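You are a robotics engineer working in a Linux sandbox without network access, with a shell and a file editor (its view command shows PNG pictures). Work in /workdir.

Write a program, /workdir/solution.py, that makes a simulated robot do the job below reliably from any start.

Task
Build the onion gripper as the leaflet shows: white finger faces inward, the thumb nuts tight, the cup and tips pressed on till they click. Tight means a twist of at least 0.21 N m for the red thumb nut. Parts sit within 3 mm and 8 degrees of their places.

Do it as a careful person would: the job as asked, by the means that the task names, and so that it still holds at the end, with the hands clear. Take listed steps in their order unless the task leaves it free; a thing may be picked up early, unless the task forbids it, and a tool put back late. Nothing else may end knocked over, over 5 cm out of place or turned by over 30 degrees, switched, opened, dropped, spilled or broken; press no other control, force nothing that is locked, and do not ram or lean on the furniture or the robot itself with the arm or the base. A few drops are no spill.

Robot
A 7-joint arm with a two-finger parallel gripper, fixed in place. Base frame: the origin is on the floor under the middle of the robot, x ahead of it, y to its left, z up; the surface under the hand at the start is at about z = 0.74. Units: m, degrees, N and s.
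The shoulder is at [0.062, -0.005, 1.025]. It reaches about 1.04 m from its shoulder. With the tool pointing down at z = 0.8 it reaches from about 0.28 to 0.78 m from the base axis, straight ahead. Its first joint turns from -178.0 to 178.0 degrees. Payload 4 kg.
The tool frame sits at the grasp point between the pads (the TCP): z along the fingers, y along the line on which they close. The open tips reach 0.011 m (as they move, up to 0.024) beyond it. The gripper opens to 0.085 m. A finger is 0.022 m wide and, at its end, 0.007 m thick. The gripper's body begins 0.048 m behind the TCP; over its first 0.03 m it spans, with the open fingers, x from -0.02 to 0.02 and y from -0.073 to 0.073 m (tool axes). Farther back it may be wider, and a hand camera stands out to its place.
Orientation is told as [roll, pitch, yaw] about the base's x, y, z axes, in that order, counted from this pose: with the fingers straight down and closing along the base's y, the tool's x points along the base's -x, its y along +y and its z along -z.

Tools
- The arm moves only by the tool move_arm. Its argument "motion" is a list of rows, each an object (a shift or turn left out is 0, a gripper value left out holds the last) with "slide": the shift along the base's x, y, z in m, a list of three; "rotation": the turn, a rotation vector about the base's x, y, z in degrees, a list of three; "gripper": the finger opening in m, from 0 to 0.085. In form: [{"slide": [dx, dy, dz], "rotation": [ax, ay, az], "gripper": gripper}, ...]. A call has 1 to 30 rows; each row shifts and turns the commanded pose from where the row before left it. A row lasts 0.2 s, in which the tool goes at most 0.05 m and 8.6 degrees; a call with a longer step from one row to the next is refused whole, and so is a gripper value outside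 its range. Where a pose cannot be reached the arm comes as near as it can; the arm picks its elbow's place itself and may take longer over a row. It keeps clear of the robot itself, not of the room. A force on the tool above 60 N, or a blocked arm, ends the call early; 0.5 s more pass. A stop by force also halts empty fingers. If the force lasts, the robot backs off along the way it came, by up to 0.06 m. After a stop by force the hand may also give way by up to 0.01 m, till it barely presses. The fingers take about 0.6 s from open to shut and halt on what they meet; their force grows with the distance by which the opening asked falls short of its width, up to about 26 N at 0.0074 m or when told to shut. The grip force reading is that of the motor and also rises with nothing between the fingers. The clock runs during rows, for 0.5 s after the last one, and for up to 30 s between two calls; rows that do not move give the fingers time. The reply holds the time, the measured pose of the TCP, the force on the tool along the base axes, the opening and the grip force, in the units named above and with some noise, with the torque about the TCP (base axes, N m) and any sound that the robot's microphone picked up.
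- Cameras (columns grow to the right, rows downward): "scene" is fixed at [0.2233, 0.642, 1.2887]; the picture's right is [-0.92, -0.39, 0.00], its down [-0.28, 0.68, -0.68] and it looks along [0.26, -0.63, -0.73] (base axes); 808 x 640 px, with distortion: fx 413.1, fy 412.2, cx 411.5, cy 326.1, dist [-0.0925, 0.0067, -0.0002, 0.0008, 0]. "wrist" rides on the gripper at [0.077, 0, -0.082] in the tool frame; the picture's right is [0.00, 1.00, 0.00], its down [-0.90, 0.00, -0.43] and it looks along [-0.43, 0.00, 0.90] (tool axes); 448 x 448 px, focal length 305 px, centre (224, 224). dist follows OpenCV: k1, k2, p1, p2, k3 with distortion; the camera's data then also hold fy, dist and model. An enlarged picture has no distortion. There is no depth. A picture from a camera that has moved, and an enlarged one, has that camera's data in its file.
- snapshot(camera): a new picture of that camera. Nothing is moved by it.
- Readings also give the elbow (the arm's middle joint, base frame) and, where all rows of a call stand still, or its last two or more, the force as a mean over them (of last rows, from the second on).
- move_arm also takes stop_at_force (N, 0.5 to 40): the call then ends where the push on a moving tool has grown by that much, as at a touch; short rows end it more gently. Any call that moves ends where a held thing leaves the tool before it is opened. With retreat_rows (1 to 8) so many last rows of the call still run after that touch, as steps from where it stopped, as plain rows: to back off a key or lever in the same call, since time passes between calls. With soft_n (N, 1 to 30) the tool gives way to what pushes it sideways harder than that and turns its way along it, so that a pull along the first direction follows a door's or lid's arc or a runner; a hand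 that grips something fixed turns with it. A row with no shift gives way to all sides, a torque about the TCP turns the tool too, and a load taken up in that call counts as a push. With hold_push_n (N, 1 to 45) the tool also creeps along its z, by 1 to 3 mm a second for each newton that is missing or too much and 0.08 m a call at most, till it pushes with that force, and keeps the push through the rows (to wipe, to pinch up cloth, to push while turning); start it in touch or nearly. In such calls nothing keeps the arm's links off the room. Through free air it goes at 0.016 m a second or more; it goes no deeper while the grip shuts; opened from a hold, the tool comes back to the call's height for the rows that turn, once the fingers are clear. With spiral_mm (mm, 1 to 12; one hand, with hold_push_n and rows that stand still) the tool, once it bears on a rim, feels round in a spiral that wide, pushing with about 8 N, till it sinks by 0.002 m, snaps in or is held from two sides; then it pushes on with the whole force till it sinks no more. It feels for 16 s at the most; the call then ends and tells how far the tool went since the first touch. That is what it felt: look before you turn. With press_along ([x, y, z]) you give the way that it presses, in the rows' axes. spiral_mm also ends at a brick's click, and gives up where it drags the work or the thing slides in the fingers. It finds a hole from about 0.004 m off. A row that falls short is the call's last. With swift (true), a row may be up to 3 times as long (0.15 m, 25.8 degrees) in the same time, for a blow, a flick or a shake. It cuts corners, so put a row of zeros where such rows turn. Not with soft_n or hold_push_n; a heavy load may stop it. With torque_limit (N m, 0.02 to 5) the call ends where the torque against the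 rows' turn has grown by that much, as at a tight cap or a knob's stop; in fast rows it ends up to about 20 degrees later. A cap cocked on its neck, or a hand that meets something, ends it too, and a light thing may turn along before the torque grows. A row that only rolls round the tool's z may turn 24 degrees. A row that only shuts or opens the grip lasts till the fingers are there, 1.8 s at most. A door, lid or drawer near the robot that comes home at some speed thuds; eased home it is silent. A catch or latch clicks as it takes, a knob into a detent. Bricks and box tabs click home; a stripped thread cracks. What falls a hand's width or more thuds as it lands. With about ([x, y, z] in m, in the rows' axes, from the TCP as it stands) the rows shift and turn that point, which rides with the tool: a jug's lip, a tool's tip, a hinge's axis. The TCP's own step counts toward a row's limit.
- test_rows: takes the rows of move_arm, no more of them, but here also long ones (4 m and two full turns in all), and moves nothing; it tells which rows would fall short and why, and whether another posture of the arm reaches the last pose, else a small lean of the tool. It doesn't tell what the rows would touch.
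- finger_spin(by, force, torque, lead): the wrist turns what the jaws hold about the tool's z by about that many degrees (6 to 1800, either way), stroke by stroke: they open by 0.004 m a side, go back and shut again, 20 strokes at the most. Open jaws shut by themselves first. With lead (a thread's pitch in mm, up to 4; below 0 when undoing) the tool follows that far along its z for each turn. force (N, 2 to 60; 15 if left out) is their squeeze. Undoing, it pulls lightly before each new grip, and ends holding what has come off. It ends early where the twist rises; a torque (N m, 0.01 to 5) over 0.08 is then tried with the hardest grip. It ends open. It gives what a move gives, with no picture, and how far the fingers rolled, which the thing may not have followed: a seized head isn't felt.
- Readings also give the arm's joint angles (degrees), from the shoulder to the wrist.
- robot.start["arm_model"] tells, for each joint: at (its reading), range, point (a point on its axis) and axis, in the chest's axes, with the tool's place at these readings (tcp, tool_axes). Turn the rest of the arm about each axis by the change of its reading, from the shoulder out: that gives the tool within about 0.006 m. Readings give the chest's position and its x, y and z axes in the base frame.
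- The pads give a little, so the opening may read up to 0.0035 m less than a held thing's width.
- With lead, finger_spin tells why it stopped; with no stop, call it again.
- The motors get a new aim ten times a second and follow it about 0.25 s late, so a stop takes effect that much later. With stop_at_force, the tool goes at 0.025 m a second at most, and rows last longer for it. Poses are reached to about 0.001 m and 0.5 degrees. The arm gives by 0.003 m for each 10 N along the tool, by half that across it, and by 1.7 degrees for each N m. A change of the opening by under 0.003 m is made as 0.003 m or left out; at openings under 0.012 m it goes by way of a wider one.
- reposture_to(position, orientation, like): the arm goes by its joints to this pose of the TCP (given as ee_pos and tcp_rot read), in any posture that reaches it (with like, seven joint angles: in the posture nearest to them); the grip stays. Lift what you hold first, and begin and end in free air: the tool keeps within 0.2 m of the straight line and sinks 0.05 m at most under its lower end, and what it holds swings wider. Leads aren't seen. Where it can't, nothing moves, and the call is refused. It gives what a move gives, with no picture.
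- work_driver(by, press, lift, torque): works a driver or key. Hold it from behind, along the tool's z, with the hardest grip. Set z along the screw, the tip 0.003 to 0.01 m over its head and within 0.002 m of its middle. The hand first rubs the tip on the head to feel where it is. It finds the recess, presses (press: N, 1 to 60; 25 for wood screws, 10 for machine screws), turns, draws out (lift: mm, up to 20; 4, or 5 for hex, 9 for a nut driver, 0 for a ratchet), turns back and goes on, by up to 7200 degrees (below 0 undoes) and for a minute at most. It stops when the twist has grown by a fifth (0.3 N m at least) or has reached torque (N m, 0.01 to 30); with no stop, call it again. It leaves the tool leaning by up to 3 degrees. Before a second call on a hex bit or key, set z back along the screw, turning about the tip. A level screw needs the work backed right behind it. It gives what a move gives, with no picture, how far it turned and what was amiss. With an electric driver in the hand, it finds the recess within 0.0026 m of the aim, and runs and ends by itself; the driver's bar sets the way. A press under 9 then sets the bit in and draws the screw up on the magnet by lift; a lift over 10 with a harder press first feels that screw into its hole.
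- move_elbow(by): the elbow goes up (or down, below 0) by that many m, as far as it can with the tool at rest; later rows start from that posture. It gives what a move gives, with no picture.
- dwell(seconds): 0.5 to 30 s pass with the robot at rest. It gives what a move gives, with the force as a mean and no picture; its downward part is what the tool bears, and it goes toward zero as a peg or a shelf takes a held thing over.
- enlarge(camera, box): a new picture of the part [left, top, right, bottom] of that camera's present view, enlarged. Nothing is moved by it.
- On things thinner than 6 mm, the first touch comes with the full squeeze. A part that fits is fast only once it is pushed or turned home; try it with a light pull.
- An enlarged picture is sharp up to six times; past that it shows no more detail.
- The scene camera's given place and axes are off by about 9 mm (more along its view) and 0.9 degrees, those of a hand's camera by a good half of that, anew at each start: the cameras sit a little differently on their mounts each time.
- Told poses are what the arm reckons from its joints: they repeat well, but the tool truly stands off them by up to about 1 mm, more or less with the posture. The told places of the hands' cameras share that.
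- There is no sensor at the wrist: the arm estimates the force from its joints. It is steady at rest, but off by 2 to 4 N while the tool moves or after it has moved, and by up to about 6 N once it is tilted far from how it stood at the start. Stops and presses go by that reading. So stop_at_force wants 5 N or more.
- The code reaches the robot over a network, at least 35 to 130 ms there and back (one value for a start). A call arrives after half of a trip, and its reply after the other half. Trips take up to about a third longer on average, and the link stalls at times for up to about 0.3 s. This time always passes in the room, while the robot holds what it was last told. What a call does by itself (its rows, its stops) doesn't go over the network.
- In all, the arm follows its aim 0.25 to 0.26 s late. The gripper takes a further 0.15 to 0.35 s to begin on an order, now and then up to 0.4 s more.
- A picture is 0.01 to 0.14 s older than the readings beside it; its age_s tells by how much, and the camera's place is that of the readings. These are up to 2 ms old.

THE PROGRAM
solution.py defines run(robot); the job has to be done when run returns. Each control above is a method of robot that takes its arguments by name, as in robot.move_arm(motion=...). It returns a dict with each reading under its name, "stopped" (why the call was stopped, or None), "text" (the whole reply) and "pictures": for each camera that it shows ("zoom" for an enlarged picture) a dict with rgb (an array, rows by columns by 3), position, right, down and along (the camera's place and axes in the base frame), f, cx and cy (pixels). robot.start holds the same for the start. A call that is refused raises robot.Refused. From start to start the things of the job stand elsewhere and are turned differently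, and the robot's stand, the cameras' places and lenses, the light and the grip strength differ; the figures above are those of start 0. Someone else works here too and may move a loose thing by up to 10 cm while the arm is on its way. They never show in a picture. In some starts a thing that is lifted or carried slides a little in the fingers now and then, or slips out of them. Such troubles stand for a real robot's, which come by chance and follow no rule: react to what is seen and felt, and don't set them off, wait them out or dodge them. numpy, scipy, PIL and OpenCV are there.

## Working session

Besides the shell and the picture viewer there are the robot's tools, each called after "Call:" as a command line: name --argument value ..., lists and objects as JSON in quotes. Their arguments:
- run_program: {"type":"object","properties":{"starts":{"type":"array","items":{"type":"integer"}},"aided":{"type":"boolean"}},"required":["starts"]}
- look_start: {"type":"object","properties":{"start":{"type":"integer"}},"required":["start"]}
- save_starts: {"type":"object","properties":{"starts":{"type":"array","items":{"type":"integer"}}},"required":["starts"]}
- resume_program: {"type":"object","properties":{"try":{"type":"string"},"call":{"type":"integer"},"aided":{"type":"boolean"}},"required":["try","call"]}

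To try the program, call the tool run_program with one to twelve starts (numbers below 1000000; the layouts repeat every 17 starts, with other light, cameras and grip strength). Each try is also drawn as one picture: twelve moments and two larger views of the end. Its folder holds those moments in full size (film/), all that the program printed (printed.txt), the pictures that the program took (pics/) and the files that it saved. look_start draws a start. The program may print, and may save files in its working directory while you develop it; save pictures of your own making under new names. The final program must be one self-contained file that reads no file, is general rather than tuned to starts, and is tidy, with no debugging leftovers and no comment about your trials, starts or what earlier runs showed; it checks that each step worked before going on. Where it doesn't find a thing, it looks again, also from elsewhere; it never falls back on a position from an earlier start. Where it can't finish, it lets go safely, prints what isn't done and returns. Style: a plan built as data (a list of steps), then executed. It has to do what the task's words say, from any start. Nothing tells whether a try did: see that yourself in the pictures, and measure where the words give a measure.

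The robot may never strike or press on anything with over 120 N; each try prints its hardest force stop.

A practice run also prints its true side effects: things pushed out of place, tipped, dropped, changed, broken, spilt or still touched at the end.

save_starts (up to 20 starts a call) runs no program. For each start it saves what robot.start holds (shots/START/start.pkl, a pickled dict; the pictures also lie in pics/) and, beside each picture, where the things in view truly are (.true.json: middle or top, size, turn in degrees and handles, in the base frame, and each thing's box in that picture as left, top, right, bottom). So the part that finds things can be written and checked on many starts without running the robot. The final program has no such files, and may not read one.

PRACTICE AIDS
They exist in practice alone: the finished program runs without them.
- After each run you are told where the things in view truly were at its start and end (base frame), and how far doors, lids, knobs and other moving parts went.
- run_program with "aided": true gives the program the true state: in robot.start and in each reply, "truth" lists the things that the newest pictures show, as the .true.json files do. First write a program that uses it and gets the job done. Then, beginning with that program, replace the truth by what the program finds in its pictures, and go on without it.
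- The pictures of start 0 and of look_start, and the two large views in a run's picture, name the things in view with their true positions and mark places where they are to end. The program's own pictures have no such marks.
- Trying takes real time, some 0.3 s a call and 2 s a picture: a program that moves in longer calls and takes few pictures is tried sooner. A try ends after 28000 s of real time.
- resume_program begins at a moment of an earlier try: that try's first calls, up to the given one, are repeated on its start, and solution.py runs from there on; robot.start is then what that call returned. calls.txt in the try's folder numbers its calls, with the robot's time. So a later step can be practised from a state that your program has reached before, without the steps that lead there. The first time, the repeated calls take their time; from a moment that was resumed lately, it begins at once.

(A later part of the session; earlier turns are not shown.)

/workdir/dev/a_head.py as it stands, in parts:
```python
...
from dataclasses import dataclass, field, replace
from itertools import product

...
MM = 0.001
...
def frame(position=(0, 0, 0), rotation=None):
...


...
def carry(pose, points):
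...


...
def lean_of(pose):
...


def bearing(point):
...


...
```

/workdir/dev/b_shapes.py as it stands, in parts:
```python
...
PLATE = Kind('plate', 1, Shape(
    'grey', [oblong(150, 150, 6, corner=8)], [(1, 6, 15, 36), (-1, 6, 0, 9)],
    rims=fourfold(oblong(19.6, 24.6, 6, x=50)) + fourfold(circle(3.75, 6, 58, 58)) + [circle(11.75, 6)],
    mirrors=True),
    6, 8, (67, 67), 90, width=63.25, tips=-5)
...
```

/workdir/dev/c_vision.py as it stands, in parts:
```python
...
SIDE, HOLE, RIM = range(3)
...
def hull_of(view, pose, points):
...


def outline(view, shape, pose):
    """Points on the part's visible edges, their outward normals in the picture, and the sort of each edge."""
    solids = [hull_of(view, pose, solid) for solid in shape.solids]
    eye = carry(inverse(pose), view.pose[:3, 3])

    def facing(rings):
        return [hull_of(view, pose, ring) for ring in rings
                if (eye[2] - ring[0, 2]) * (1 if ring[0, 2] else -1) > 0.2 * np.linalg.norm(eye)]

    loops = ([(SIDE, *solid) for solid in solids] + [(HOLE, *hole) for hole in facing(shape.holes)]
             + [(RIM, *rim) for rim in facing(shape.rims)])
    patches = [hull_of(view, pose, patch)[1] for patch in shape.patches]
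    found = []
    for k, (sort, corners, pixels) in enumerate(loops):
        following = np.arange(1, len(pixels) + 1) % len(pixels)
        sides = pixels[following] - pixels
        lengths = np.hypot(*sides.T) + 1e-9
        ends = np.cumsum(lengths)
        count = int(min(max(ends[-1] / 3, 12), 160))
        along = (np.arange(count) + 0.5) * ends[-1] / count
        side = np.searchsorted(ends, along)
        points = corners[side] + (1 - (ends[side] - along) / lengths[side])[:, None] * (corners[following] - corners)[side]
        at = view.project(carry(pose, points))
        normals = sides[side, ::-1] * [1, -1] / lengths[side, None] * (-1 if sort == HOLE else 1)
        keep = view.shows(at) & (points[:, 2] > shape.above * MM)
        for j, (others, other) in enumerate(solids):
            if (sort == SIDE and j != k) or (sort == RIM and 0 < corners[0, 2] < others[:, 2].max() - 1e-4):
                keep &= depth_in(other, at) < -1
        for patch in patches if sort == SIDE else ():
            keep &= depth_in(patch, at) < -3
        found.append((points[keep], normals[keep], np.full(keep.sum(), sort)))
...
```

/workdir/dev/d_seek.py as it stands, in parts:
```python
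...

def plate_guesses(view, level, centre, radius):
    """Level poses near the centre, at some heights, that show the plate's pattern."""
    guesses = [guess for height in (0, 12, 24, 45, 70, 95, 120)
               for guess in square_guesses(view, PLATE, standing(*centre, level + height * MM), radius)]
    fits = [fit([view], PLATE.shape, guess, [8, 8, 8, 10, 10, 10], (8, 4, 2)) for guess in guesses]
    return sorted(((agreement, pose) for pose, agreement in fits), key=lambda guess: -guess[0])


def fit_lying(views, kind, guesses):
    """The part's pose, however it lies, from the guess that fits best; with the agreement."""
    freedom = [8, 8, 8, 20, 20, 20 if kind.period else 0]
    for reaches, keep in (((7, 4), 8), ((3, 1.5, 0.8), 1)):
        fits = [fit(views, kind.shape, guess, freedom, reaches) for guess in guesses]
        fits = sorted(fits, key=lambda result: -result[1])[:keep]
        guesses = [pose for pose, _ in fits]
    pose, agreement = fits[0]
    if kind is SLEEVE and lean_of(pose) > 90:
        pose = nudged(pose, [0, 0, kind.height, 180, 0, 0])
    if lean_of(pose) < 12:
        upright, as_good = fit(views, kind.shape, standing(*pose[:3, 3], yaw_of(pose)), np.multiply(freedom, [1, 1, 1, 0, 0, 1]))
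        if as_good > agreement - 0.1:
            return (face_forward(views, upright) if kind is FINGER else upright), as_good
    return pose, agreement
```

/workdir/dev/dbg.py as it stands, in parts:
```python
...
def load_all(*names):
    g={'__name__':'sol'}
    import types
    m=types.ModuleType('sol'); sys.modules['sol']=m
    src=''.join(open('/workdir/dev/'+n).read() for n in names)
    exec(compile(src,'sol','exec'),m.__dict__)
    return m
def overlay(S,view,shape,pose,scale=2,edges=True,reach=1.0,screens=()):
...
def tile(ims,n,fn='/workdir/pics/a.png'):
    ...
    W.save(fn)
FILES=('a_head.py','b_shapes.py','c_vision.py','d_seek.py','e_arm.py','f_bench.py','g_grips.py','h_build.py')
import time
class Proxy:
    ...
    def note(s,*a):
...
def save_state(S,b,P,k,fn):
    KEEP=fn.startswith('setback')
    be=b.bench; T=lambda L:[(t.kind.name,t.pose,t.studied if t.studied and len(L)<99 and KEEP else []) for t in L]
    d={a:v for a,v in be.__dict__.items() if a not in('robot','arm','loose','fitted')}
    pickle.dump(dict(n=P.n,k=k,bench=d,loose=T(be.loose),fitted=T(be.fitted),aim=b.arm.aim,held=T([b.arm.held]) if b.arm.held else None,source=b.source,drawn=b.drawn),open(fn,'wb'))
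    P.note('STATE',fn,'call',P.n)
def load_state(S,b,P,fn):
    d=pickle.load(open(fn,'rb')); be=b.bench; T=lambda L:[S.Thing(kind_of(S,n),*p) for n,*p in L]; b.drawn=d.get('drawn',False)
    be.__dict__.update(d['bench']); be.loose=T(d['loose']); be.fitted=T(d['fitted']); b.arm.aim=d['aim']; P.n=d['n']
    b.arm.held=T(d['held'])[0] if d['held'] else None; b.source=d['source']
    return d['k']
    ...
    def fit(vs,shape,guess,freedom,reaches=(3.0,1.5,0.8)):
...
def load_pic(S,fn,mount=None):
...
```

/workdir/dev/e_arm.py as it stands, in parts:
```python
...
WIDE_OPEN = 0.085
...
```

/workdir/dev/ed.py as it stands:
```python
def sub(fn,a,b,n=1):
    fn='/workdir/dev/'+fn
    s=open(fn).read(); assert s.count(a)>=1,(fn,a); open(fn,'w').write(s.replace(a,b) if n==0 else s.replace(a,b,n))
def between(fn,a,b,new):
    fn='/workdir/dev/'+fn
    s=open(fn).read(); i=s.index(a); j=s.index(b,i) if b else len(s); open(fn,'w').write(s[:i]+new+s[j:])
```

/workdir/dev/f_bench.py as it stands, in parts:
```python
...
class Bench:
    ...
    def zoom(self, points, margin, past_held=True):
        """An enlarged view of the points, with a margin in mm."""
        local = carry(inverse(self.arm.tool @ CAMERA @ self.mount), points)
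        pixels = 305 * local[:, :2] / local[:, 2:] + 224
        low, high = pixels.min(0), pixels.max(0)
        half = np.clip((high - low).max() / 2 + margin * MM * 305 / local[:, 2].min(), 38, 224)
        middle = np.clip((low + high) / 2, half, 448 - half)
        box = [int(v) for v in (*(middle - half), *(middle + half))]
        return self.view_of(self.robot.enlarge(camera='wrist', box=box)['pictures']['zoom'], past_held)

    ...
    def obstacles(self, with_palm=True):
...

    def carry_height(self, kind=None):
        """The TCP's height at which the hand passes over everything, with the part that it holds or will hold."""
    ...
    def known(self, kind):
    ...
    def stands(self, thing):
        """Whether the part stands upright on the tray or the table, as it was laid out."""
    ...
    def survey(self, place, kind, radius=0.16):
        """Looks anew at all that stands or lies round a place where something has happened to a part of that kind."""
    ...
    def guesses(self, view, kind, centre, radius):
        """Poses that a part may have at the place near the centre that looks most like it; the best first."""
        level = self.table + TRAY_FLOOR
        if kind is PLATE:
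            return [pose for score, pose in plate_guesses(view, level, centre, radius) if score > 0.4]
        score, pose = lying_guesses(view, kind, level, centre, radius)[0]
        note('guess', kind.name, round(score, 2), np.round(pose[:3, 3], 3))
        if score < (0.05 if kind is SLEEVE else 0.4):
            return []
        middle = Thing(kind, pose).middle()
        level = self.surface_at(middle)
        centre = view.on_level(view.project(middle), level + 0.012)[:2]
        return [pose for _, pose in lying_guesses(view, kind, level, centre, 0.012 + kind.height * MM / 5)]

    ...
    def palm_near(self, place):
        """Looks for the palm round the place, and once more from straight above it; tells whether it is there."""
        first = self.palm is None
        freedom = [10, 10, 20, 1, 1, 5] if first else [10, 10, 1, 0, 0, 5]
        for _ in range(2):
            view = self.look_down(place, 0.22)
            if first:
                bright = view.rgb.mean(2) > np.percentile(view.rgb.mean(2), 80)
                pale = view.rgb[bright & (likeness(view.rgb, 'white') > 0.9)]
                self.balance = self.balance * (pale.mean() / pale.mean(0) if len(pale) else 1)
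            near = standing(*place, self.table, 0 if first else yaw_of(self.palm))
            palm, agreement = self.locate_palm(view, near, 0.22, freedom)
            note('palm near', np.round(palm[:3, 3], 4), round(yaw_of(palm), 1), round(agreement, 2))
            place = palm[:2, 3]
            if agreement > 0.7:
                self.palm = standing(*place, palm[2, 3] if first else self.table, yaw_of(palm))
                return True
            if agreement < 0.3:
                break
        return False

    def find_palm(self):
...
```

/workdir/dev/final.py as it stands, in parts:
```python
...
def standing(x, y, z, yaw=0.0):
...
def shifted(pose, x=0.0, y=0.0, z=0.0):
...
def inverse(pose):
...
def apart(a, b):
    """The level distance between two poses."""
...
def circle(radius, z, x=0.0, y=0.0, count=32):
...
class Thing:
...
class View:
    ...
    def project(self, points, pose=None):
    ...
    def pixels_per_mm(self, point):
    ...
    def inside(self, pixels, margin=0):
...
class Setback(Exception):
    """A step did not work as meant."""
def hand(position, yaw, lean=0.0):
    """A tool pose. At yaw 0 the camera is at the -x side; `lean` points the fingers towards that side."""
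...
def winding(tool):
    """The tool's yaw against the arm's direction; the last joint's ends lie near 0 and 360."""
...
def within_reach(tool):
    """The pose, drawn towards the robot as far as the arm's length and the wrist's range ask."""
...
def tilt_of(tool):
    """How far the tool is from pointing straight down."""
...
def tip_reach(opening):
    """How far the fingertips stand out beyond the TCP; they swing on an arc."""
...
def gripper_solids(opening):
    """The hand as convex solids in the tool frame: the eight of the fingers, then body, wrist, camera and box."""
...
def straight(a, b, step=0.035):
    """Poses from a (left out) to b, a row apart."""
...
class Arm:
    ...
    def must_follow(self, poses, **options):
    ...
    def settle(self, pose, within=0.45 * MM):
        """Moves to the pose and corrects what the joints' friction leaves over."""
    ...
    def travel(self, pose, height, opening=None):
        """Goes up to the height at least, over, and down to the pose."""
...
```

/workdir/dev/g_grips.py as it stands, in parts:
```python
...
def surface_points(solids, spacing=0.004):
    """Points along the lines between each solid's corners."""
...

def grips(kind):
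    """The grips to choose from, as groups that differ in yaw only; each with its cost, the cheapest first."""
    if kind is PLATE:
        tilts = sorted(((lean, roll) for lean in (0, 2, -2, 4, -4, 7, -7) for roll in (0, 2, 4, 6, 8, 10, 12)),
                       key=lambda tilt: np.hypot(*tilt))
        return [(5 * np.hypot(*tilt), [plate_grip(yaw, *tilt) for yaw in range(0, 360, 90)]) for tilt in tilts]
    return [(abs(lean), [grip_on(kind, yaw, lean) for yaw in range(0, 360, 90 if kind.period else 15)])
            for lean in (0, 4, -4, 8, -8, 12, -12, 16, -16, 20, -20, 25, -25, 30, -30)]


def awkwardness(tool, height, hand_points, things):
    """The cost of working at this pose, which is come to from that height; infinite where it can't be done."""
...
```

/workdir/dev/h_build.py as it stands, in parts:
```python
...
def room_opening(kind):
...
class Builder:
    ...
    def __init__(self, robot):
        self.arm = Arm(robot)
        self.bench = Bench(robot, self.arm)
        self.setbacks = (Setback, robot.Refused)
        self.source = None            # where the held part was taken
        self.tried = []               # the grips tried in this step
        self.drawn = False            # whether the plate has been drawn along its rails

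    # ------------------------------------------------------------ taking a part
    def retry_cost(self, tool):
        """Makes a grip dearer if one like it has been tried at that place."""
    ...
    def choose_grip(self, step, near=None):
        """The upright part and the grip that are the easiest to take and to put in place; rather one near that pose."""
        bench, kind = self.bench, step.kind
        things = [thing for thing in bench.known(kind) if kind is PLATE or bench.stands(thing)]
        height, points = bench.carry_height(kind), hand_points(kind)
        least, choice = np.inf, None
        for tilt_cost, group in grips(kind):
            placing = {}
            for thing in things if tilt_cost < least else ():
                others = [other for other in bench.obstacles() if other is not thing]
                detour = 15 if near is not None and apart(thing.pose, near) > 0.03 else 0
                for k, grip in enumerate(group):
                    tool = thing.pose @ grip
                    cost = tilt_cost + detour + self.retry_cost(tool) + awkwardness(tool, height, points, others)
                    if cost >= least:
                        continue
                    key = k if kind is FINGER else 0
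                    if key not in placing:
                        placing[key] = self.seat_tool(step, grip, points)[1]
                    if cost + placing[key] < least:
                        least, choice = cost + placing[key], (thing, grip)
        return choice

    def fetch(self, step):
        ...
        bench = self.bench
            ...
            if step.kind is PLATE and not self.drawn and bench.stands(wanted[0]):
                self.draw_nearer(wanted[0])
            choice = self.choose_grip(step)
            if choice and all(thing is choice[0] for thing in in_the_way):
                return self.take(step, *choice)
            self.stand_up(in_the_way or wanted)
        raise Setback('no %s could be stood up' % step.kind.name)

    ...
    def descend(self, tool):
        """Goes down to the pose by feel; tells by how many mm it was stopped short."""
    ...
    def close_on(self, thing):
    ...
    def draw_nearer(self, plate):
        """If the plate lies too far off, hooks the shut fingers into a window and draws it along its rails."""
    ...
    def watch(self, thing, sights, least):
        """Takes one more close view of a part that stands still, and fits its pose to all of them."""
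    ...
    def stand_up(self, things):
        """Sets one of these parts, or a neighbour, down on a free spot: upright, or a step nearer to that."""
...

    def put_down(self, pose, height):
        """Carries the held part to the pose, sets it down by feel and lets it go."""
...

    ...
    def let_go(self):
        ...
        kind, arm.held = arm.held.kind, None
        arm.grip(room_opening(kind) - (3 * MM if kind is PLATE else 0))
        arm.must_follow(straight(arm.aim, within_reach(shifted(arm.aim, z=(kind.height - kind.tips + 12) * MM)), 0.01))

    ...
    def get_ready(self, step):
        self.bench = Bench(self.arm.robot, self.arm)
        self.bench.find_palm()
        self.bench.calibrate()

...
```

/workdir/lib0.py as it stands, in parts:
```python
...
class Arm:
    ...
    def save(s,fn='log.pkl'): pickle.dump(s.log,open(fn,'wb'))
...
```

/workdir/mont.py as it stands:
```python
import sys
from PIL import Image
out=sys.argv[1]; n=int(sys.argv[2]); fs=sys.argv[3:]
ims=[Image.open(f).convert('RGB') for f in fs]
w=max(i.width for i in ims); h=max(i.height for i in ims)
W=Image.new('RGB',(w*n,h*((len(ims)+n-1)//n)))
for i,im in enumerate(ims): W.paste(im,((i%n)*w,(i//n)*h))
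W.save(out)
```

```bash
cd /workdir; python3 - <<'E'
import sys; sys.path.insert(0,'/workdir/dev')
from ed import *
between('d_seek.py','def plate_guesses','def fit_lying','''def islands(view):
    """The middles of small, lone figures of edges, such as holes in a plain face make."""
    smooth = cv2.GaussianBlur(view.rgb, (0, 0), 1.0)
    slope = cv2.morphologyEx(smooth, cv2.MORPH_GRADIENT, np.ones((3, 3))).max(2) / (smooth.max(2) + 0.1)
    middles = []
    for least in (0.03, 0.06, 0.12):
        for figure in cv2.findContours((slope > least).astype(np.uint8), cv2.RETR_LIST, cv2.CHAIN_APPROX_NONE)[0]:
            middle, sides, _ = cv2.minAreaRect(figure)
            if 5 < max(sides) < 0.2 * view.f and all(np.hypot(*np.subtract(middle, old)) > 3 for old in middles):
                middles.append(middle)
    return np.reshape(middles, (-1, 2)) + 0.5


def plate_guesses(view, level):
    """Poses of the plate, however it lies or leans, that put its holes on islands; with a score, the best first."""
    holes = np.array([rim.mean(0) for rim in PLATE.shape.rims])
    lens = np.array([[view.f, 0, view.centre[0]], [0, view.f, view.centre[1]], [0, 0, 1]])
    spots, poses = islands(view), []
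    for middle in spots:
        near = [spot for spot in spots if 0.02 < np.hypot(*(spot - middle)) / view.f < 0.25]
        for a, b in permutations(near, 2):
            _, turns, places = cv2.solveP3P(holes[[8, 0, 1]], np.array([middle, a, b]), lens, None, cv2.SOLVEPNP_AP3P)
            for rotation, place in zip(turns, places):
                pose = view.pose @ frame(place.ravel(), cv2.Rodrigues(rotation)[0])
                if pose[2, 2] > 0 and -0.03 < pose[2, 3] - level < 0.16:
                    gaps = np.linalg.norm(view.project(carry(pose, holes))[:, None] - spots, axis=2).min(1)
                    poses.append((np.minimum(gaps / view.pixels_per_mm(pose[:3, 3]), 7).sum(), pose))
    distinct = []
    for _, pose in sorted(poses, key=lambda guess: guess[0]):
        if len(distinct) < 12 and all(np.abs(pose[:3, 2:] - old[:3, 2:]).max(0) @ [1, 20] > 0.2 for old in distinct):
            distinct.append(pose)
    fits = [fit([view], PLATE.shape, pose, [8, 8, 20, 15, 15, 10], (8, 4, 2)) for pose in distinct]
    return sorted(((agreement, pose) for pose, agreement in fits), key=lambda guess: -guess[0])


''')
sub('a_head.py','from itertools import product','from itertools import permutations, product')
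E
cat > dev/t28.py <<'E'
import sys,glob,json,os; sys.path.insert(0,'/workdir/dev')
from dbg import *
S=load_all(*FILES)
from sol import *
run,lo,hi=sys.argv[1],int(sys.argv[2]),int(sys.argv[3]); at=np.array(eval(sys.argv[4]))
st=pickle.load(open(sorted(glob.glob('/workdir/runs/%s/state0[2-9].pkl'%run))[0],'rb'))['bench']
ims=[]
for fn in sorted(glob.glob('/workdir/runs/%s/pics/*_zoom.png'%run),key=lambda f:int(os.path.basename(f).split('_')[0])):
    n=int(os.path.basename(fn).split('_')[0])
    if not lo<=n<=hi: continue
    v=load_pic(S,fn,st['mount'])
    if v.pose[2,3]<1.05: continue
    vis=v.inside(v.project(at),30)
    t=time.process_time(); g=plate_guesses(v,st['table']+0.004); t=time.process_time()-t
    s=''
    if g: q,p=g[0]; s='%.2f off %.0f lean %.0f az %.0f'%(q,np.linalg.norm(Thing(PLATE,p).middle()-at)*1000,lean_of(p),bearing(p[:3,2]))
    print(n,'vis' if vis else '-',len(islands(v)),'%.1fs'%t,s)
    if vis:
        im=overlay(S,v,PLATE.shape,p,1) if g else (v.rgb*255).astype(np.uint8)
        for q in islands(v): cv2.circle(im,tuple(int(x) for x in q),2,(255,0,0),-1)
        ims.append(im)
if ims: tile(ims[:6],3,'/workdir/pics/%s.png'%(sys.argv[5] if len(sys.argv)>5 else 'a'))
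E
python3 dev/t28.py 043_start66 388 460 "(0.758,0.168,0.784)" a; python3 dev/t28.py 043_start37 352 395 "(0.537,0.315,0.812)" b;  python3 dev/t28.py 025_start3 315 368 "(0.5102,0.3488,0.7886)" c
```

```text
Still running in the background as job /tmp/bash_jobs.1000/234d7d66d55a (pid 10474).
```

```bash
kill -- -$(cat /tmp/bash_jobs.1000/234d7d66d55a/pid); cd /workdir; cat > dev/t29.py <<'E'
import sys,glob,json,os; sys.path.insert(0,'/workdir/dev')
from dbg import *
S=load_all(*FILES)
from sol import *
ims=[]
for run,lo,at in (('043_start66',388,(0.758,0.168,0.784)),('043_start37',352,(0.537,0.315,0.812)),('025_start3',315,(0.5102,0.3488,0.7886))):
  k=0
  for fn in sorted(glob.glob('/workdir/runs/%s/pics/*_zoom.png'%run),key=lambda f:int(os.path.basename(f).split('_')[0])):
    n=int(os.path.basename(fn).split('_')[0])
    if n<lo: continue
    v=load_pic(S,fn)
    if v.pose[2,3]<1.05 or not v.inside(v.project(np.array(at)),60): continue
    k+=1
    if k not in (1,3,5): continue
    im=(v.rgb*255).astype(np.uint8); I=islands(v); print(run,n,len(I))
    for q in I: cv2.circle(im,tuple(int(x) for x in q),2,(255,0,0),-1)
    ims.append(im)
tile(ims,3)
E
timeout 100 python3 dev/t29.py
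```

```text
043_start66 396 209
043_start66 427 153
043_start66 444 301
043_start37 360 289
043_start37 367 298
043_start37 399 292
025_start3 325 363
025_start3 346 171
```

View /workdir/pics/a.png

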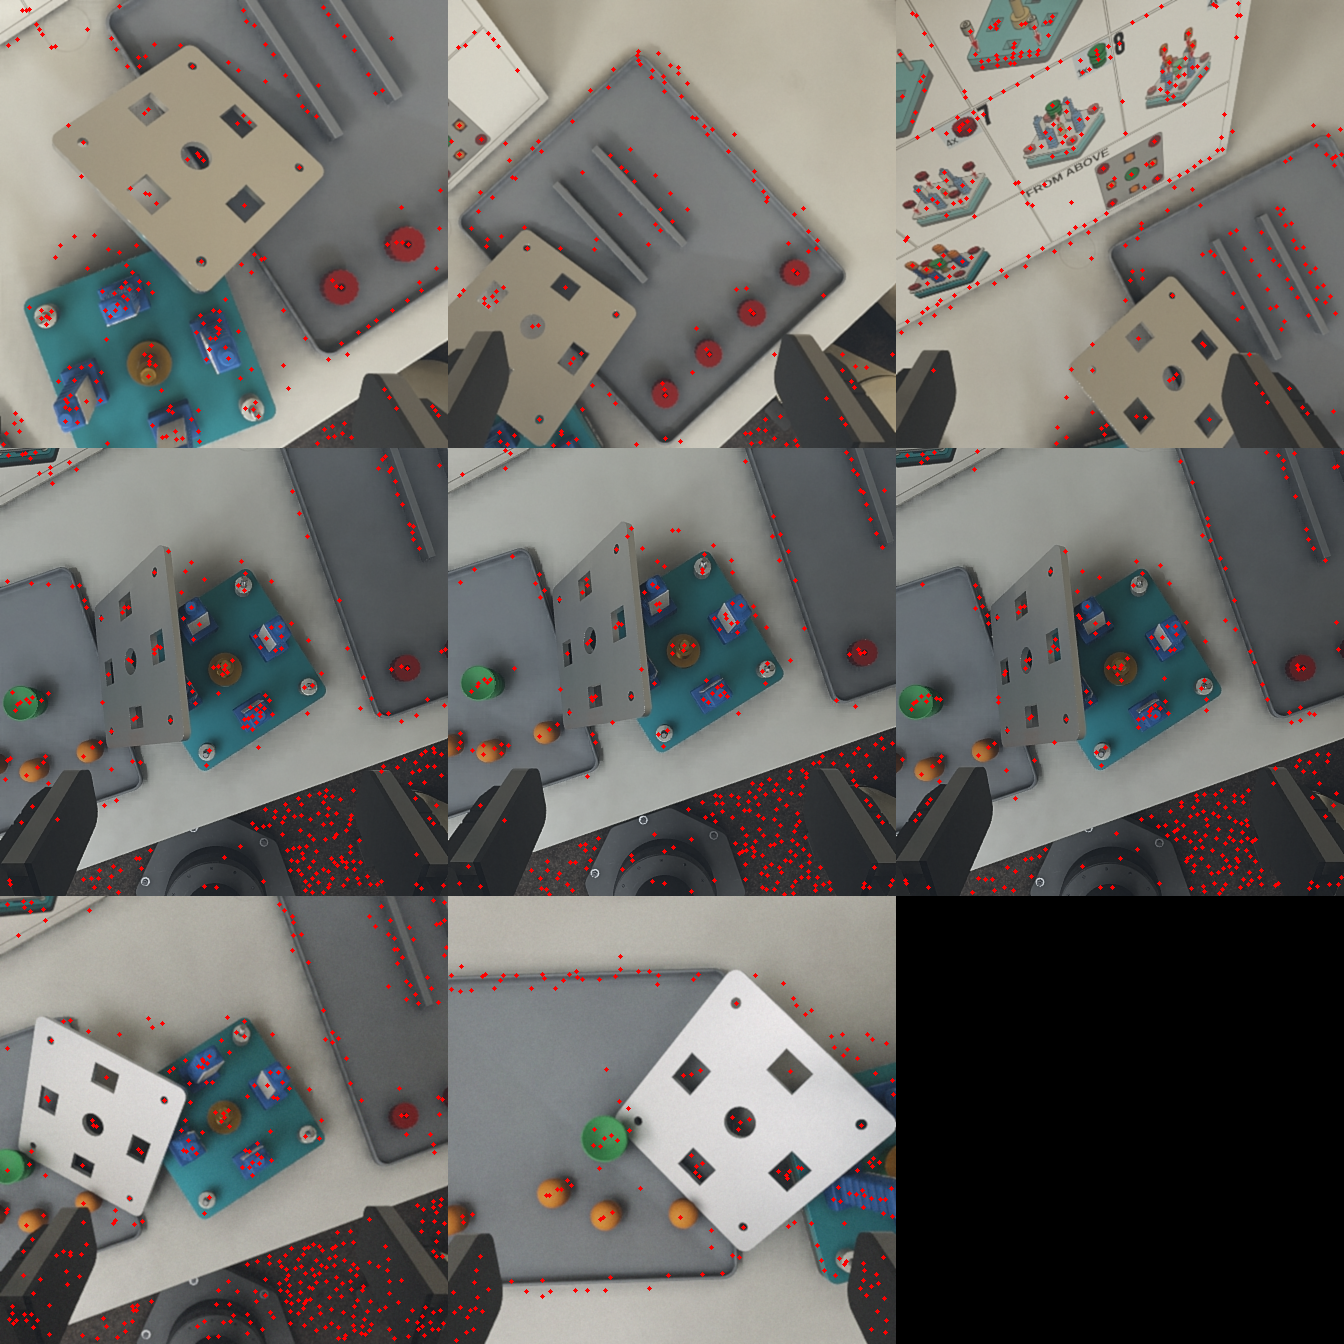

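```bash
cd /workdir; python3 - <<'E'
import sys; sys.path.insert(0,'/workdir/dev')
from ed import *
between('d_seek.py','def islands','def fit_lying','''def holed_faces(view):
    """For each plain face in the picture that has some holes, the middles of those; the largest first."""
    smooth = cv2.GaussianBlur(view.rgb, (0, 0), 1.0)
    slope = cv2.morphologyEx(smooth, cv2.MORPH_GRADIENT, np.ones((3, 3))).max(2) / (smooth.max(2) + 0.1)
    for limit in (0.025, 0.05, 0.1):
        figures, family = cv2.findContours((slope < limit).astype(np.uint8), cv2.RETR_CCOMP, cv2.CHAIN_APPROX_SIMPLE)
        faces = {}
        for figure, (*_, parent) in zip(figures, family[0]):
            middle, sides, _ = cv2.minAreaRect(figure)
            if parent >= 0 and min(sides) > 4 and max(sides) < 0.2 * view.f:
                faces.setdefault(parent, []).append((-sides[0] * sides[1], *middle))
        yield from (np.array(sorted(holes))[:, 1:] + 0.5 for holes in faces.values() if len(holes) > 2)


def plate_guesses(view, level):
    """Poses of the plate, however it lies or leans, that match holes in the picture; with a score, the best first."""
    holes = np.array([rim.mean(0) for rim in PLATE.shape.rims])
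    lens = np.array([[view.f, 0, view.centre[0]], [0, view.f, view.centre[1]], [0, 0, 1]])
    poses = []
    for spots in holed_faces(view):
        for three in permutations(spots[:8], 3):
            _, turns, places = cv2.solveP3P(holes[[8, 0, 1]], np.array(three), lens, None, cv2.SOLVEPNP_AP3P)
            for rotation, place in zip(turns, places):
                pose = view.pose @ frame(place.ravel(), cv2.Rodrigues(rotation)[0])
                if pose[2, 2] > 0 and -0.03 < pose[2, 3] - level < 0.16:
                    gaps = np.linalg.norm(view.project(carry(pose, holes))[:, None] - spots[:16], axis=2).min(1)
                    poses.append((np.minimum(gaps / view.pixels_per_mm(pose[:3, 3]), 7).sum(), pose))
    distinct = []
    for _, pose in sorted(poses, key=lambda guess: guess[0]):
        if len(distinct) < 12 and all(np.abs(pose[:3, 2:] - old[:3, 2:]).max(0) @ [1, 20] > 0.2 for old in distinct):
            distinct.append(pose)
    fits = [fit([view], PLATE.shape, pose, [8, 8, 20, 15, 15, 10], (8, 4, 2)) for pose in distinct]
    return sorted(((agreement, pose) for pose, agreement in fits), key=lambda guess: -guess[0])


''')
sub('t28.py',"len(islands(v))","[len(f) for f in holed_faces(v)]")
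sub('t28.py',"        for q in islands(v): cv2.circle(im,tuple(int(x) for x in q),2,(255,0,0),-1)\n","")
sub('t28.py',"    print(n,'vis'","    if vis or (g and g[0][0]>0.35): print(n,'vis'")
E
timeout 150 python3 dev/t28.py 043_start66 388 460 "(0.758,0.168,0.784)" a; timeout 150 python3 dev/t28.py 043_start37 352 395 "(0.537,0.315,0.812)" b; timeout 100 python3 dev/t28.py 025_start3 315 350 "(0.5102,0.3488,0.7886)" c
```

```text
396 vis [5, 13, 32, 9, 10, 16] 1.4s 0.97 off 1 lean 24 az -21
398 vis [10, 3, 4, 14, 3, 17, 9, 8, 4, 15] 1.5s 0.91 off 1 lean 24 az -20
402 - [3, 5, 38, 7, 26, 21, 3, 21] 1.2s 0.67 off 755 lean 74 az 141
404 - [5, 3, 36, 13, 4, 6, 3, 9, 5] 1.0s 0.51 off 676 lean 68 az -137
406 vis [4, 7, 4, 3, 6, 7, 7] 0.7s 1.00 off 230 lean 87 az -135
409 vis [4, 10, 5, 3, 6, 3, 16] 0.8s 0.25 off 391 lean 67 az 27
419 - [5, 4, 15, 107, 3, 12, 10, 7] 1.2s 0.44 off 265 lean 76 az -129
423 - [5, 6, 186, 5, 11, 14, 13] 1.2s 1.00 off 465 lean 70 az -45
427 vis [7, 3, 12, 11, 15] 1.0s 0.84 off 1 lean 24 az -20
429 vis [3, 5, 12, 6, 15, 3, 14] 0.9s 0.66 off 1 lean 23 az -20
433 - [3, 3, 51, 6, 3, 5, 6] 0.8s 0.40 off 413 lean 80 az -113
436 - [6, 4, 60, 3, 9, 3, 4, 5, 4, 4] 1.0s 0.42 off 522 lean 66 az -143
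439 - [5, 3, 5, 4, 17, 21, 104, 3, 48, 4] 1.2s 0.75 off 202 lean 72 az 45
441 - [3, 3, 4, 3, 9, 10, 111, 3, 89] 1.2s 0.41 off 381 lean 76 az 51
444 vis [6, 6, 18, 10, 3, 11, 3, 5] 1.0s 1.00 off 197 lean 86 az 45
447 vis [8, 3, 10, 9, 4, 17, 4, 3] 1.0s 0.98 off 1 lean 23 az -20
451 vis [10, 34, 4, 11, 3, 3, 13] 1.1s 0.99 off 1 lean 24 az -21
453 vis [3, 9, 55, 3, 6, 10, 3, 4, 17] 1.2s 0.96 off 1 lean 24 az -21
457 - [33, 5, 10, 13, 4, 8, 4, 38] 1.3s 0.46 off 768 lean 67 az 124
460 - [4, 3, 3, 3, 34, 6, 9, 6, 22, 4] 1.1s 0.37 off 755 lean 58 az 141
360 vis [7, 3, 5, 40, 3, 7, 13, 5, 5, 18] 1.3s 0.94 off 1 lean 51 az 118
363 vis [9, 3, 6, 44, 5, 5, 15, 4, 18] 1.2s 0.92 off 1 lean 51 az 118
367 vis [11, 7, 49, 12, 5, 3, 19] 1.2s 0.97 off 2 lean 51 az 118
369 vis [11, 5, 37, 5, 4, 11, 3, 3, 5, 16] 1.2s 0.94 off 1 lean 51 az 118
371 - [8, 4, 4, 4, 4, 172, 3, 6, 4] 0.8s 0.35 off 391 lean 86 az -150
381 - [7, 8, 3, 5, 3, 6, 5] 0.6s 1.00 off 289 lean 88 az 54
384 - [6, 13, 5, 3] 0.5s 0.42 off 347 lean 61 az 54
394 - [9, 3, 3, 8, 4, 4] 0.6s 1.00 off 271 lean 83 az 54
325 vis [8, 8, 17, 12, 5, 34, 6, 8, 5, 9, 8, 4, 5] 2.0s 1.00 off 168 lean 52 az 54
336 vis [13, 6, 3, 6, 8, 5, 20, 26, 3, 8, 4, 3, 3, 7, 8] 1.7s 1.00 off 1 lean 29 az 169
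346 vis [4, 14, 5, 13, 8, 10, 3, 8, 8] 1.5s 0.99 off 1 lean 29 az 169
```

```bash
cd /workdir; python3 mont.py pics/m.png 1 pics/a.png pics/c.png 2>&1 | tail -1; python3 -c "
from PIL import Image
a=Image.open('/workdir/pics/a.png'); c=Image.open('/workdir/pics/c.png'); W=Image.new('RGB',(1344,896)); W.paste(a.crop((896,0,1344,448)),(0,0)); W.paste(a.crop((0,448,448,896)),(448,0)); W.paste(a.crop((896,448,1344,896)),(896,0)); W.paste(c,(0,448)); W.resize((1008,672)).save('/workdir/pics/m.png')"
```

```text
(no output)
```

View /workdir/pics/m.png

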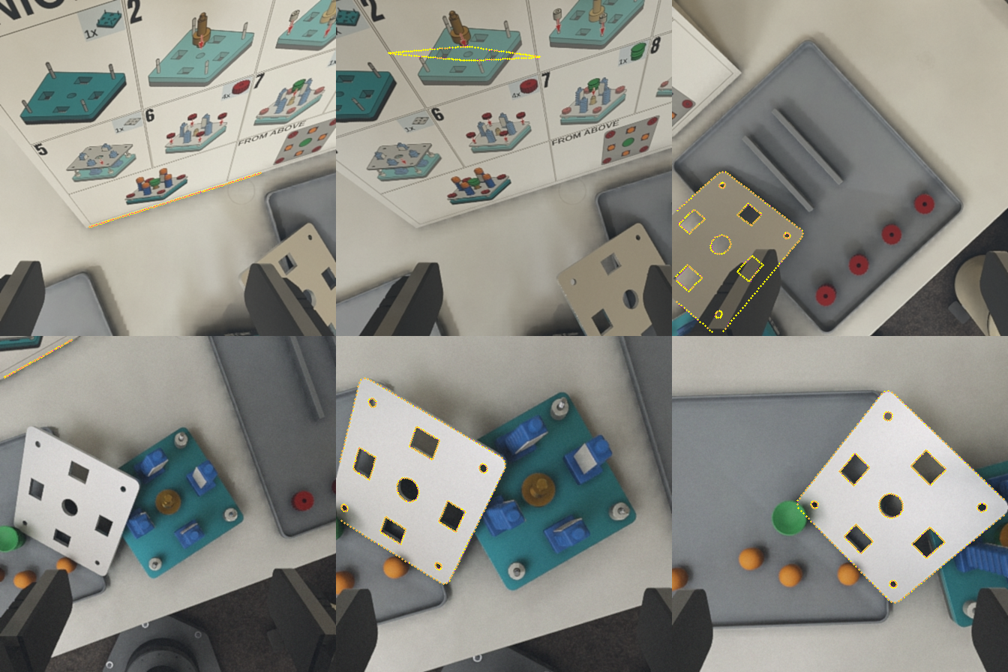

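```bash
cd /workdir; python3 - <<'E'
import sys; sys.path.insert(0,'/workdir/dev')
from ed import *
between('c_vision.py','    solids = [hull_of(view, pose, solid) for solid in shape.solids]','    patches = [hull_of','''    eye = carry(inverse(pose), view.pose[:3, 3])

    def hulls(figures):
        """Their outlines; a flat figure is left out unless it faces the camera."""
        return [hull_of(view, pose, figure) for figure in figures if np.ptp(figure[:, 2]) > 0
                or (eye[2] - figure[0, 2]) * (1 if figure[0, 2] else -1) > 0.2 * np.linalg.norm(eye)]

    solids = hulls(shape.solids)
    loops = ([(SIDE, *solid) for solid in solids] + [(HOLE, *hole) for hole in hulls(shape.holes)]
             + [(RIM, *rim) for rim in hulls(shape.rims)])
''')
sub('c_vision.py',"    found = []\n    for k, (sort","    found = [(np.zeros((0, 3)), np.zeros((0, 2)), np.zeros(0))]\n    for k, (sort")
sub('c_vision.py',"""        points = corners[side] + (1 - (ends[side] - along) / lengths[side])[:, None] * (corners[following] - corners)[side]
""","""        share = 1 - (ends[side] - along) / lengths[side]
        points = corners[side] + share[:, None] * (corners[following] - corners)[side]
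""")
sub('d_seek.py',"if pose[2, 2] > 0 and -0.03 < pose[2, 3] - level < 0.16:","if pose[2, 2] > 0 and -0.03 < pose[2, 3] - level < 0.16 and faces_camera(view, pose):")
sub('d_seek.py',"def plate_guesses(view, level):",'''def faces_camera(view, pose):
    eye = carry(inverse(pose), view.pose[:3, 3])
    return eye[2] > 0.3 * np.linalg.norm(eye)


def plate_guesses(view, level):''')
sub('d_seek.py',"""    return sorted(((agreement, pose) for pose, agreement in fits), key=lambda guess: -guess[0])
""","""    return [pose for pose, agreement in sorted(fits, key=lambda result: -result[1])
            if agreement > 0.5 and faces_camera(view, pose)]
""")
sub('d_seek.py',"that match holes in the picture; with a score, the best first.","that match holes in the picture; the best first.")
sub('f_bench.py',"return [pose for score, pose in plate_guesses(view, level, centre, radius) if score > 0.4]","return plate_guesses(view, level)")
sub('f_bench.py',"""        pixels = 305 * local[:, :2] / local[:, 2:] + 224
""","""        depths = np.maximum(local[:, 2:], 0.02)
        pixels = 305 * local[:, :2] / depths + 224
""")
sub('f_bench.py',"305 / local[:, 2].min(), 38, 224)","305 / depths.min(), 38, 224)")
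sub('f_bench.py',"if agreement > 0.7:\n","if agreement > (0.5 if not first and apart(palm, self.palm) < 0.003 else 0.7):\n")
sub('g_grips.py',"def grips(kind):",'''def window_grip(yaw, lean):
    """The tool's pose in the plate's frame, with a corner of each pad in one of two opposite windows."""
    rotation, depth = hand((0, 0, 0), 0, lean)[:3, :3], 4 + abs(lean) / 10
    corner = np.array([depth / np.tan(np.radians(2 * lean)), 0, PLATE.height - depth])
    position = (corner + 11 * np.sign(lean) * rotation[:, 0]) * MM - rotation[:, 2] * tip_reach(0.08)
    return standing(0, 0, 0, yaw) @ frame(position, rotation)


def grips(kind):''')
sub('h_build.py',"        self.drawn = False            # whether the plate has been drawn along its rails\n","        self.rails = None             # the plate's pose on its rails\n        self.drawn = False            # whether it has been drawn along them\n")
sub('h_build.py',"things = [thing for thing in bench.known(kind) if kind is PLATE or bench.stands(thing)]","things = [thing for thing in bench.known(kind)\n                  if bench.stands(thing) or (kind is PLATE and lean_of(thing.pose) < 10)]")
sub('h_build.py',"""                self.draw_nearer(wanted[0])
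""","""                self.rails = wanted[0].pose
                self.draw_nearer(wanted[0])
""")
sub('h_build.py',"""            self.stand_up(in_the_way or wanted)
""","""            if step.kind is PLATE and not choice:
                self.lay_level(wanted[0])
            else:
                self.stand_up(in_the_way or wanted)
""")
sub('h_build.py',"    def put_down(self, pose, height):",'''    def plan_levelling(self, plate):
        """The easiest grip through the plate's windows, and the pose on the rails to which it is carried."""
        bench = self.bench
        points, height = surface_points(gripper_solids(WIDE_OPEN)), bench.carry_height()
        others = [thing for thing in bench.obstacles() if thing is not plate]
        rests = [] if self.rails is None else [self.rails @ standing(0, 0, 0, yaw) for yaw in range(0, 360, 90)]

        def cost(tool):
            if carry(tool, points[points[:, 2] < -0.03])[:, 2].min() < bench.table + 0.02:
                return np.inf
            return tilt_of(tool) + awkwardness(tool, height, points, others) + self.retry_cost(tool)

        options = [window_grip(yaw, lean) for yaw in range(0, 360, 90) for lean in (-20, *range(20, 51, 5))]
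        plans = [(cost(plate.pose @ grip) + cost(rest @ grip) / 2, grip, rest) for grip in options for rest in rests]
        least, *plan = min(plans, key=lambda plan: plan[0], default=[np.inf])
        if least == np.inf:
            raise Setback('there is no way to take the plate')
        return plan

    def lay_level(self, plate):
        """Takes the plate, however it leans, through two opposite windows and lays it back on its rails."""
        arm, bench = self.arm, self.bench
        grip, rest = self.plan_levelling(plate)
        note('lay level', np.round(plate.middle(), 3), 'lean', round(lean_of(plate.pose)), 'tool', round(tilt_of(plate.pose @ grip)), round(winding(plate.pose @ grip)), 'grip', round(tilt_of(grip)), '->', round(winding(rest @ grip)))
        self.tried.append(plate.pose @ grip)
        arm.travel(plate.pose @ shifted(grip, z=0.04), bench.carry_height() + 0.02, WIDE_OPEN)
        sights = []
        for distance in (0.02, 0.012):
            self.watch(plate, sights, 0.4)
            arm.settle(plate.pose @ shifted(grip, z=distance))
        if self.descend(plate.pose @ grip) > 3:
            raise Setback('the hand met something beside the plate')
        self.close_on(plate)
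        arm.must_follow(straight(arm.aim, within_reach(shifted(arm.aim, z=0.04)), 0.008))
        self.put_down(rest, bench.carry_height() + 0.02)
        self.drawn = False
        bench.survey(rest[:2, 3], PLATE)

    def put_down(self, pose, height):''')
sub('h_build.py',"arm.grip(room_opening(kind) - (3 * MM if kind is PLATE else 0))","arm.grip(arm.opening + 6 * MM if kind is PLATE else room_opening(kind))")
sub('h_build.py',"""            bench.find_palm()
            if not held""","""            bench.palm_near(bench.palm[:2, 3])
            if not held""")
sub('t28.py',"g=plate_guesses(v,st['table']+0.004);","g=[(fit([v],PLATE.shape,p,[2]*6,(2,))[1],p) for p in plate_guesses(v,st['table']+0.004)];")
sub('t28.py',"[len(f) for f in holed_faces(v)],","")
sub('dbg.py',"drawn=b.drawn)","drawn=b.drawn,rails=b.rails)")
sub('dbg.py',"b.source=d['source']","b.source=d['source']; b.rails=d.get('rails',d['source'])")
E
timeout 150 python3 dev/t28.py 043_start66 388 520 "(0.758,0.168,0.784)" a | tr '\n' ';'; echo; timeout 150 python3 dev/t28.py 043_start37 352 395 "(0.537,0.315,0.812)" b| tr '\n' ';'; echo; timeout 100 python3 dev/t28.py 025_start3 315 350 "(0.5102,0.3488,0.7886)" c| tr '\n' ';'; echo;  timeout 100 python3 dev/t28.py 027_start22 355 375 "(0.7482,0.2395,0.769)" c| tr '\n' ';'; grep -A6 DROP runs/043_start63/notes.txt | cut -c1-140
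```

```text
396 vis 1.6s 0.97 off 1 lean 24 az -21;398 vis 1.6s 0.91 off 1 lean 24 az -20;406 vis 0.8s ;409 vis 0.8s ;427 vis 1.1s 0.84 off 1 lean 24 az -20;429 vis 1.1s 0.67 off 1 lean 23 az -20;444 vis 1.2s 0.80 off 2 lean 24 az -21;447 vis 1.2s 0.98 off 1 lean 23 az -20;451 vis 1.2s 0.99 off 1 lean 24 az -21;453 vis 1.3s 0.96 off 1 lean 24 az -21;465 vis 0.7s ;479 vis 1.3s 0.85 off 1 lean 24 az -20;482 vis 1.1s ;494 - 1.1s 0.52 off 311 lean 81 az -112;504 vis 1.1s 0.81 off 2 lean 24 az -21;506 vis 1.0s 0.96 off 1 lean 23 az -20;510 vis 1.4s 0.99 off 1 lean 24 az -21;513 vis 1.7s 0.97 off 1 lean 24 az -21;517 vis 1.4s 1.00 off 1 lean 24 az -21;
360 vis 1.4s 0.95 off 1 lean 51 az 118;363 vis 1.4s 0.91 off 1 lean 51 az 118;367 vis 1.5s 0.96 off 2 lean 51 az 118;369 vis 1.3s 0.94 off 1 lean 51 az 118;
325 vis 2.2s 0.98 off 2 lean 29 az 169;336 vis 2.0s 1.00 off 1 lean 29 az 169;346 vis 1.8s 0.99 off 1 lean 29 az 169;
361 vis 1.7s 0.95 off 1 lean 7 az -45;363 vis 1.7s 0.98 off 1 lean 7 az -44;366 vis 2.2s 0.91 off 2 lean 7 az -45;368 vis 2.0s 0.97 off 1 lean 7 az -44;371 vis 2.1s 0.93 off 2 lean 7 az -43;[302 357s] DROP plate 0.35 [0.7055 0.1832 0.9094]
[304 359s] SETBACK plate on the plate slipped out of the hand [0.706 0.183 0.909]
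[304 359s] STATE setback304.pkl call 304
[318 377s] studied plate [732.6 218.6 760.1] lean 9 136 0.82
[321 381s] watch A plate [733.  217.7 757.2] -37.6 single [ 0.  -0.   0.1] 1.0
[324 385s] watch B plate [733.1 217.7 757.2] -37.5 single [0.2 0.1 0. ] 1.0
[328 390s] gripped plate 0.0628 44.1 lean 9.0
```

```bash
cd /workdir; echo "{'state':'/workdir/runs/043_start66/setback353.pkl','recover':1,'until':12}" > dev/cfg.txt
```

```text
(no output)
```

Call:
resume_program --try "043_start66" --call 353

```text
start 66: the program ran to its end; ended at 1096 s after 484 calls; force stops 0; side effects: none; picture: runs/045_start66/film.png
truly, at the start (base frame, m): gripper palm middle [0.605, 0.17, 0.774], turned -147.0 degrees; bellows finger middle [0.386, 0.403, 0.791], turned 148.0 degrees; bellows finger middle [0.484, 0.5, 0.791], turned -40.0 degrees; bellows finger middle [0.531, 0.461, 0.791], turned -40.0 degrees; bellows finger middle [0.579, 0.421, 0.791], turned -40.0 degrees; spacer sleeve middle [0.728, 0.075, 0.751], turned -45.0 degrees; spacer sleeve middle [0.772, 0.031, 0.751], turned -45.0 degrees; spacer sleeve middle [0.796, -0.005, 0.751], turned -92.0 degrees; spacer sleeve middle [0.837, -0.049, 0.751], turned -116.0 degrees; suction stem middle [0.443, 0.432, 0.775], turned -125.0 degrees; clamp plate middle [0.882, 0.097, 0.761], turned -45.0 degrees; red thumb nut middle [0.687, 0.034, 0.752], turned -45.0 degrees; finger tip middle [0.435, 0.54, 0.756], turned -129.0 degrees; red thumb nut middle [0.731, -0.01, 0.752], turned -45.0 degrees; finger tip middle [0.398, 0.507, 0.756], turned 0.0 degrees; red thumb nut middle [0.775, -0.053, 0.752], turned -45.0 degrees
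truly, at the end (base frame, m): gripper palm middle [0.605, 0.17, 0.774], turned -147.0 degrees; bellows finger middle [0.578, 0.212, 0.811], turned 33.0 degrees; bellows finger middle [0.646, 0.197, 0.811], turned -57.0 degrees; bellows finger middle [0.563, 0.143, 0.811], turned 123.0 degrees; bellows finger middle [0.632, 0.128, 0.811], turned -147.0 degrees; suction stem middle [0.604, 0.17, 0.795], turned -151.0 degrees; clamp plate middle [0.605, 0.17, 0.793], turned 33.0 degrees; red thumb nut middle [0.687, 0.034, 0.752], turned -45.0 degrees; finger tip middle [0.435, 0.54, 0.756], turned -129.0 degrees; red thumb nut middle [0.731, -0.01, 0.752], turned -45.0 degrees; finger tip middle [0.398, 0.507, 0.756], turned 0.0 degrees; red thumb nut middle [0.775, -0.053, 0.752], turned -45.0 degrees; finger tip middle [0.442, 0.353, 0.756], turned -40.0 degrees; finger tip middle [0.49, 0.313, 0.756], turned -40.0 degrees; suction cup middle [0.5, 0.393, 0.759], turned -40.0 degrees; clamp plate tray middle [0.838, 0.053, 0.749], turned -45.0 degrees
plate on: there is no way to take the plate
plate on: the plate is no longer where it was seen
plate on: there is no way to take the plate
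real 396 cpu 104
```

```bash
cd /workdir; cut -c1-170 $(ls -d runs/045*)/notes.txt | head -60
```

```text
[353 0s] STATE state10.pkl call 353
[353 0s] ===== plate on
[353 0s] STATE setback353.pkl call 353
[366 457s] studied plate [757.7 168.  784.6] lean 24 -21 0.95
[366 457s] lay level [0.758 0.168 0.785] lean 24 tool 17 126 grip 40 -> 232
[368 463s] watch A plate [756.8 168.4 781.7] 56.5 single [0. 0. 0.] 0.91
[372 466s] watch B plate [756.9 168.5 781.8] 56.5 single [0.  0.2 0.1] 0.9
[376 470s] gripped plate 0.08 41.7 lean 17.3
[394 500s] studied plate [847.9  62.3 761.4] lean 0 0 0.98
[396 505s] watch A plate [848.2  62.7 758.4] -135.2 single [-0.  -0.   0.3] 1.0
[416 530s] looked for plate [0.809 0.041] ['nut', 'nut', 'nut', 'nut', 'tip', 'tip', 'tip', 'tip', 'cup']
[422 539s] looked for plate [0.119 0.473] ['nut', 'nut', 'nut', 'nut', 'tip', 'tip', 'tip', 'tip', 'cup']
[426 544s] looked for plate [0.523 0.459] ['tip', 'tip', 'tip', 'tip', 'cup', 'nut', 'nut', 'nut', 'nut']
[432 550s] looked for plate [0.833 0.395] ['tip', 'tip', 'tip', 'tip', 'cup', 'nut', 'nut', 'nut', 'nut']
[436 556s] looked for plate [ 0.686 -0.119] ['nut', 'nut', 'nut', 'nut', 'tip', 'tip', 'tip', 'tip', 'cup']
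[444 564s] looked for plate [0.343 0.317] ['tip', 'tip', 'tip', 'cup', 'nut', 'nut', 'nut', 'nut', 'tip']
[450 571s] looked for plate [ 0.458 -0.091] ['tip', 'tip', 'tip', 'cup', 'nut', 'nut', 'nut', 'nut', 'tip']
[452 574s] centred [-20.1, 8.1, 1.2, 100.2, -2.3, 60.3, 9.2] [-21.   9.   0. 101.   0.  61.   8.]
[456 580s] looked for plate [0.893 0.252] ['tip', 'tip', 'tip', 'cup', 'nut', 'nut', 'nut', 'nut', 'tip']
[462 587s] looked for plate [0.605 0.17 ] ['tip', 'nut', 'nut', 'tip', 'tip', 'cup', 'nut', 'nut', 'tip']
[475 602s] studied plate [822.1  36.5 760.9] lean 10 -136 0.98
[475 602s] looked for plate [0.809 0.041] ['nut', 'nut', 'nut', 'nut', 'tip', 'tip', 'tip', 'cup', 'tip', 'plate']
[475 602s] drawn True [0.8224439  0.03683996 0.75794446]
[475 602s] SETBACK plate on there is no way to take the plate [ 0.794 -0.106  1.032]
[475 602s] STATE setback475.pkl call 475
[488 620s] studied plate [822.3  36.6 761.1] lean 10 -136 0.84
[488 620s] lay level [0.822 0.037 0.761] lean 10 tool 27 126 grip 25 -> 227
[490 625s] watch A plate [822.7  36.9 758.1] 44.5 single [ 0.  -0.   0.1] 1.0
[496 629s] watch B plate [822.7  36.9 758.2] 44.5 single [ 0.   0.  -0.1] 1.0
[503 636s] gripped plate 0.08 41.6 lean 26.8
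[521 667s] studied plate [848.   62.9 761.6] lean 0 0 1.0
[523 671s] watch A plate [848.4  63.  758.6] 135.0 single [-0.  -0.   0.4] 1.0
[540 694s] looked for plate [0.809 0.041] ['nut', 'nut', 'nut', 'nut', 'tip', 'tip', 'tip', 'cup', 'tip']
[546 703s] looked for plate [0.119 0.473] ['nut', 'nut', 'nut', 'nut', 'tip', 'tip', 'tip', 'cup', 'tip']
[551 708s] looked for plate [0.523 0.459] ['tip', 'tip', 'tip', 'tip', 'cup', 'nut', 'nut', 'nut', 'nut']
[558 716s] looked for plate [ 0.833 -0.181] ['nut', 'nut', 'nut', 'plate', 'tip', 'tip', 'tip', 'tip', 'cup', 'nut']
[558 716s] drawn True [0.82029308 0.03340263 0.75795063]
[560 722s] SETBACK plate on the plate is no longer where it was seen [0.77  0.061 0.908]
[560 722s] STATE setback560.pkl call 560
[576 743s] studied plate [822.2  36.5 760.6] lean 10 -135 0.95
[576 743s] lay level [0.822 0.037 0.761] lean 10 tool 35 234 grip 25 -> 228
[578 749s] watch A plate [822.5  37.3 757.7] 135.3 single [0.  0.  0.6] 1.0
[581 751s] watch B plate [822.6  37.3 758.3] 135.3 single [ 0.1 -0.   0. ] 1.0
[584 754s] gripped plate 0.08 42.4 lean 35.3
[602 782s] studied plate [847.6  62.3 761.6] lean 0 0 0.96
[604 786s] watch A plate [847.4  63.  758.6] -135.2 single [-0.  -0.   0.1] 1.0
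[624 811s] looked for plate [0.809 0.041] ['nut', 'nut', 'nut', 'nut', 'tip', 'tip', 'tip', 'tip', 'cup']
[629 819s] looked for plate [0.119 0.473] ['nut', 'nut', 'nut', 'nut', 'tip', 'tip', 'tip', 'tip', 'cup']
[634 825s] looked for plate [0.523 0.459] ['tip', 'tip', 'tip', 'tip', 'cup', 'nut', 'nut', 'nut', 'nut']
[640 831s] looked for plate [0.833 0.395] ['tip', 'tip', 'tip', 'tip', 'cup', 'nut', 'nut', 'nut', 'nut']
[644 838s] looked for plate [ 0.686 -0.119] ['nut', 'nut', 'nut', 'nut', 'tip', 'tip', 'tip', 'tip', 'cup']
[652 846s] looked for plate [0.343 0.317] ['tip', 'tip', 'tip', 'cup', 'nut', 'nut', 'nut', 'nut', 'tip']
[658 853s] looked for plate [ 0.458 -0.091] ['tip', 'tip', 'tip', 'cup', 'nut', 'nut', 'nut', 'nut', 'tip']
[664 861s] looked for plate [0.893 0.252] ['tip', 'tip', 'tip', 'cup', 'nut', 'nut', 'nut', 'nut', 'tip']
[670 868s] looked for plate [0.605 0.17 ] ['tip', 'nut', 'nut', 'tip', 'tip', 'cup', 'nut', 'nut', 'tip']
[681 883s] studied plate [822.4  37.4 761.5] lean 10 -136 0.99
[681 883s] looked for plate [0.809 0.041] ['nut', 'nut', 'nut', 'nut', 'tip', 'tip', 'tip', 'cup', 'tip', 'plate']
[681 883s] drawn True [0.82281913 0.03777108 0.75855348]
[681 883s] SETBACK plate on there is no way to take the plate [ 0.796 -0.104  1.032]
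[681 883s] STATE setback681.pkl call 681
```

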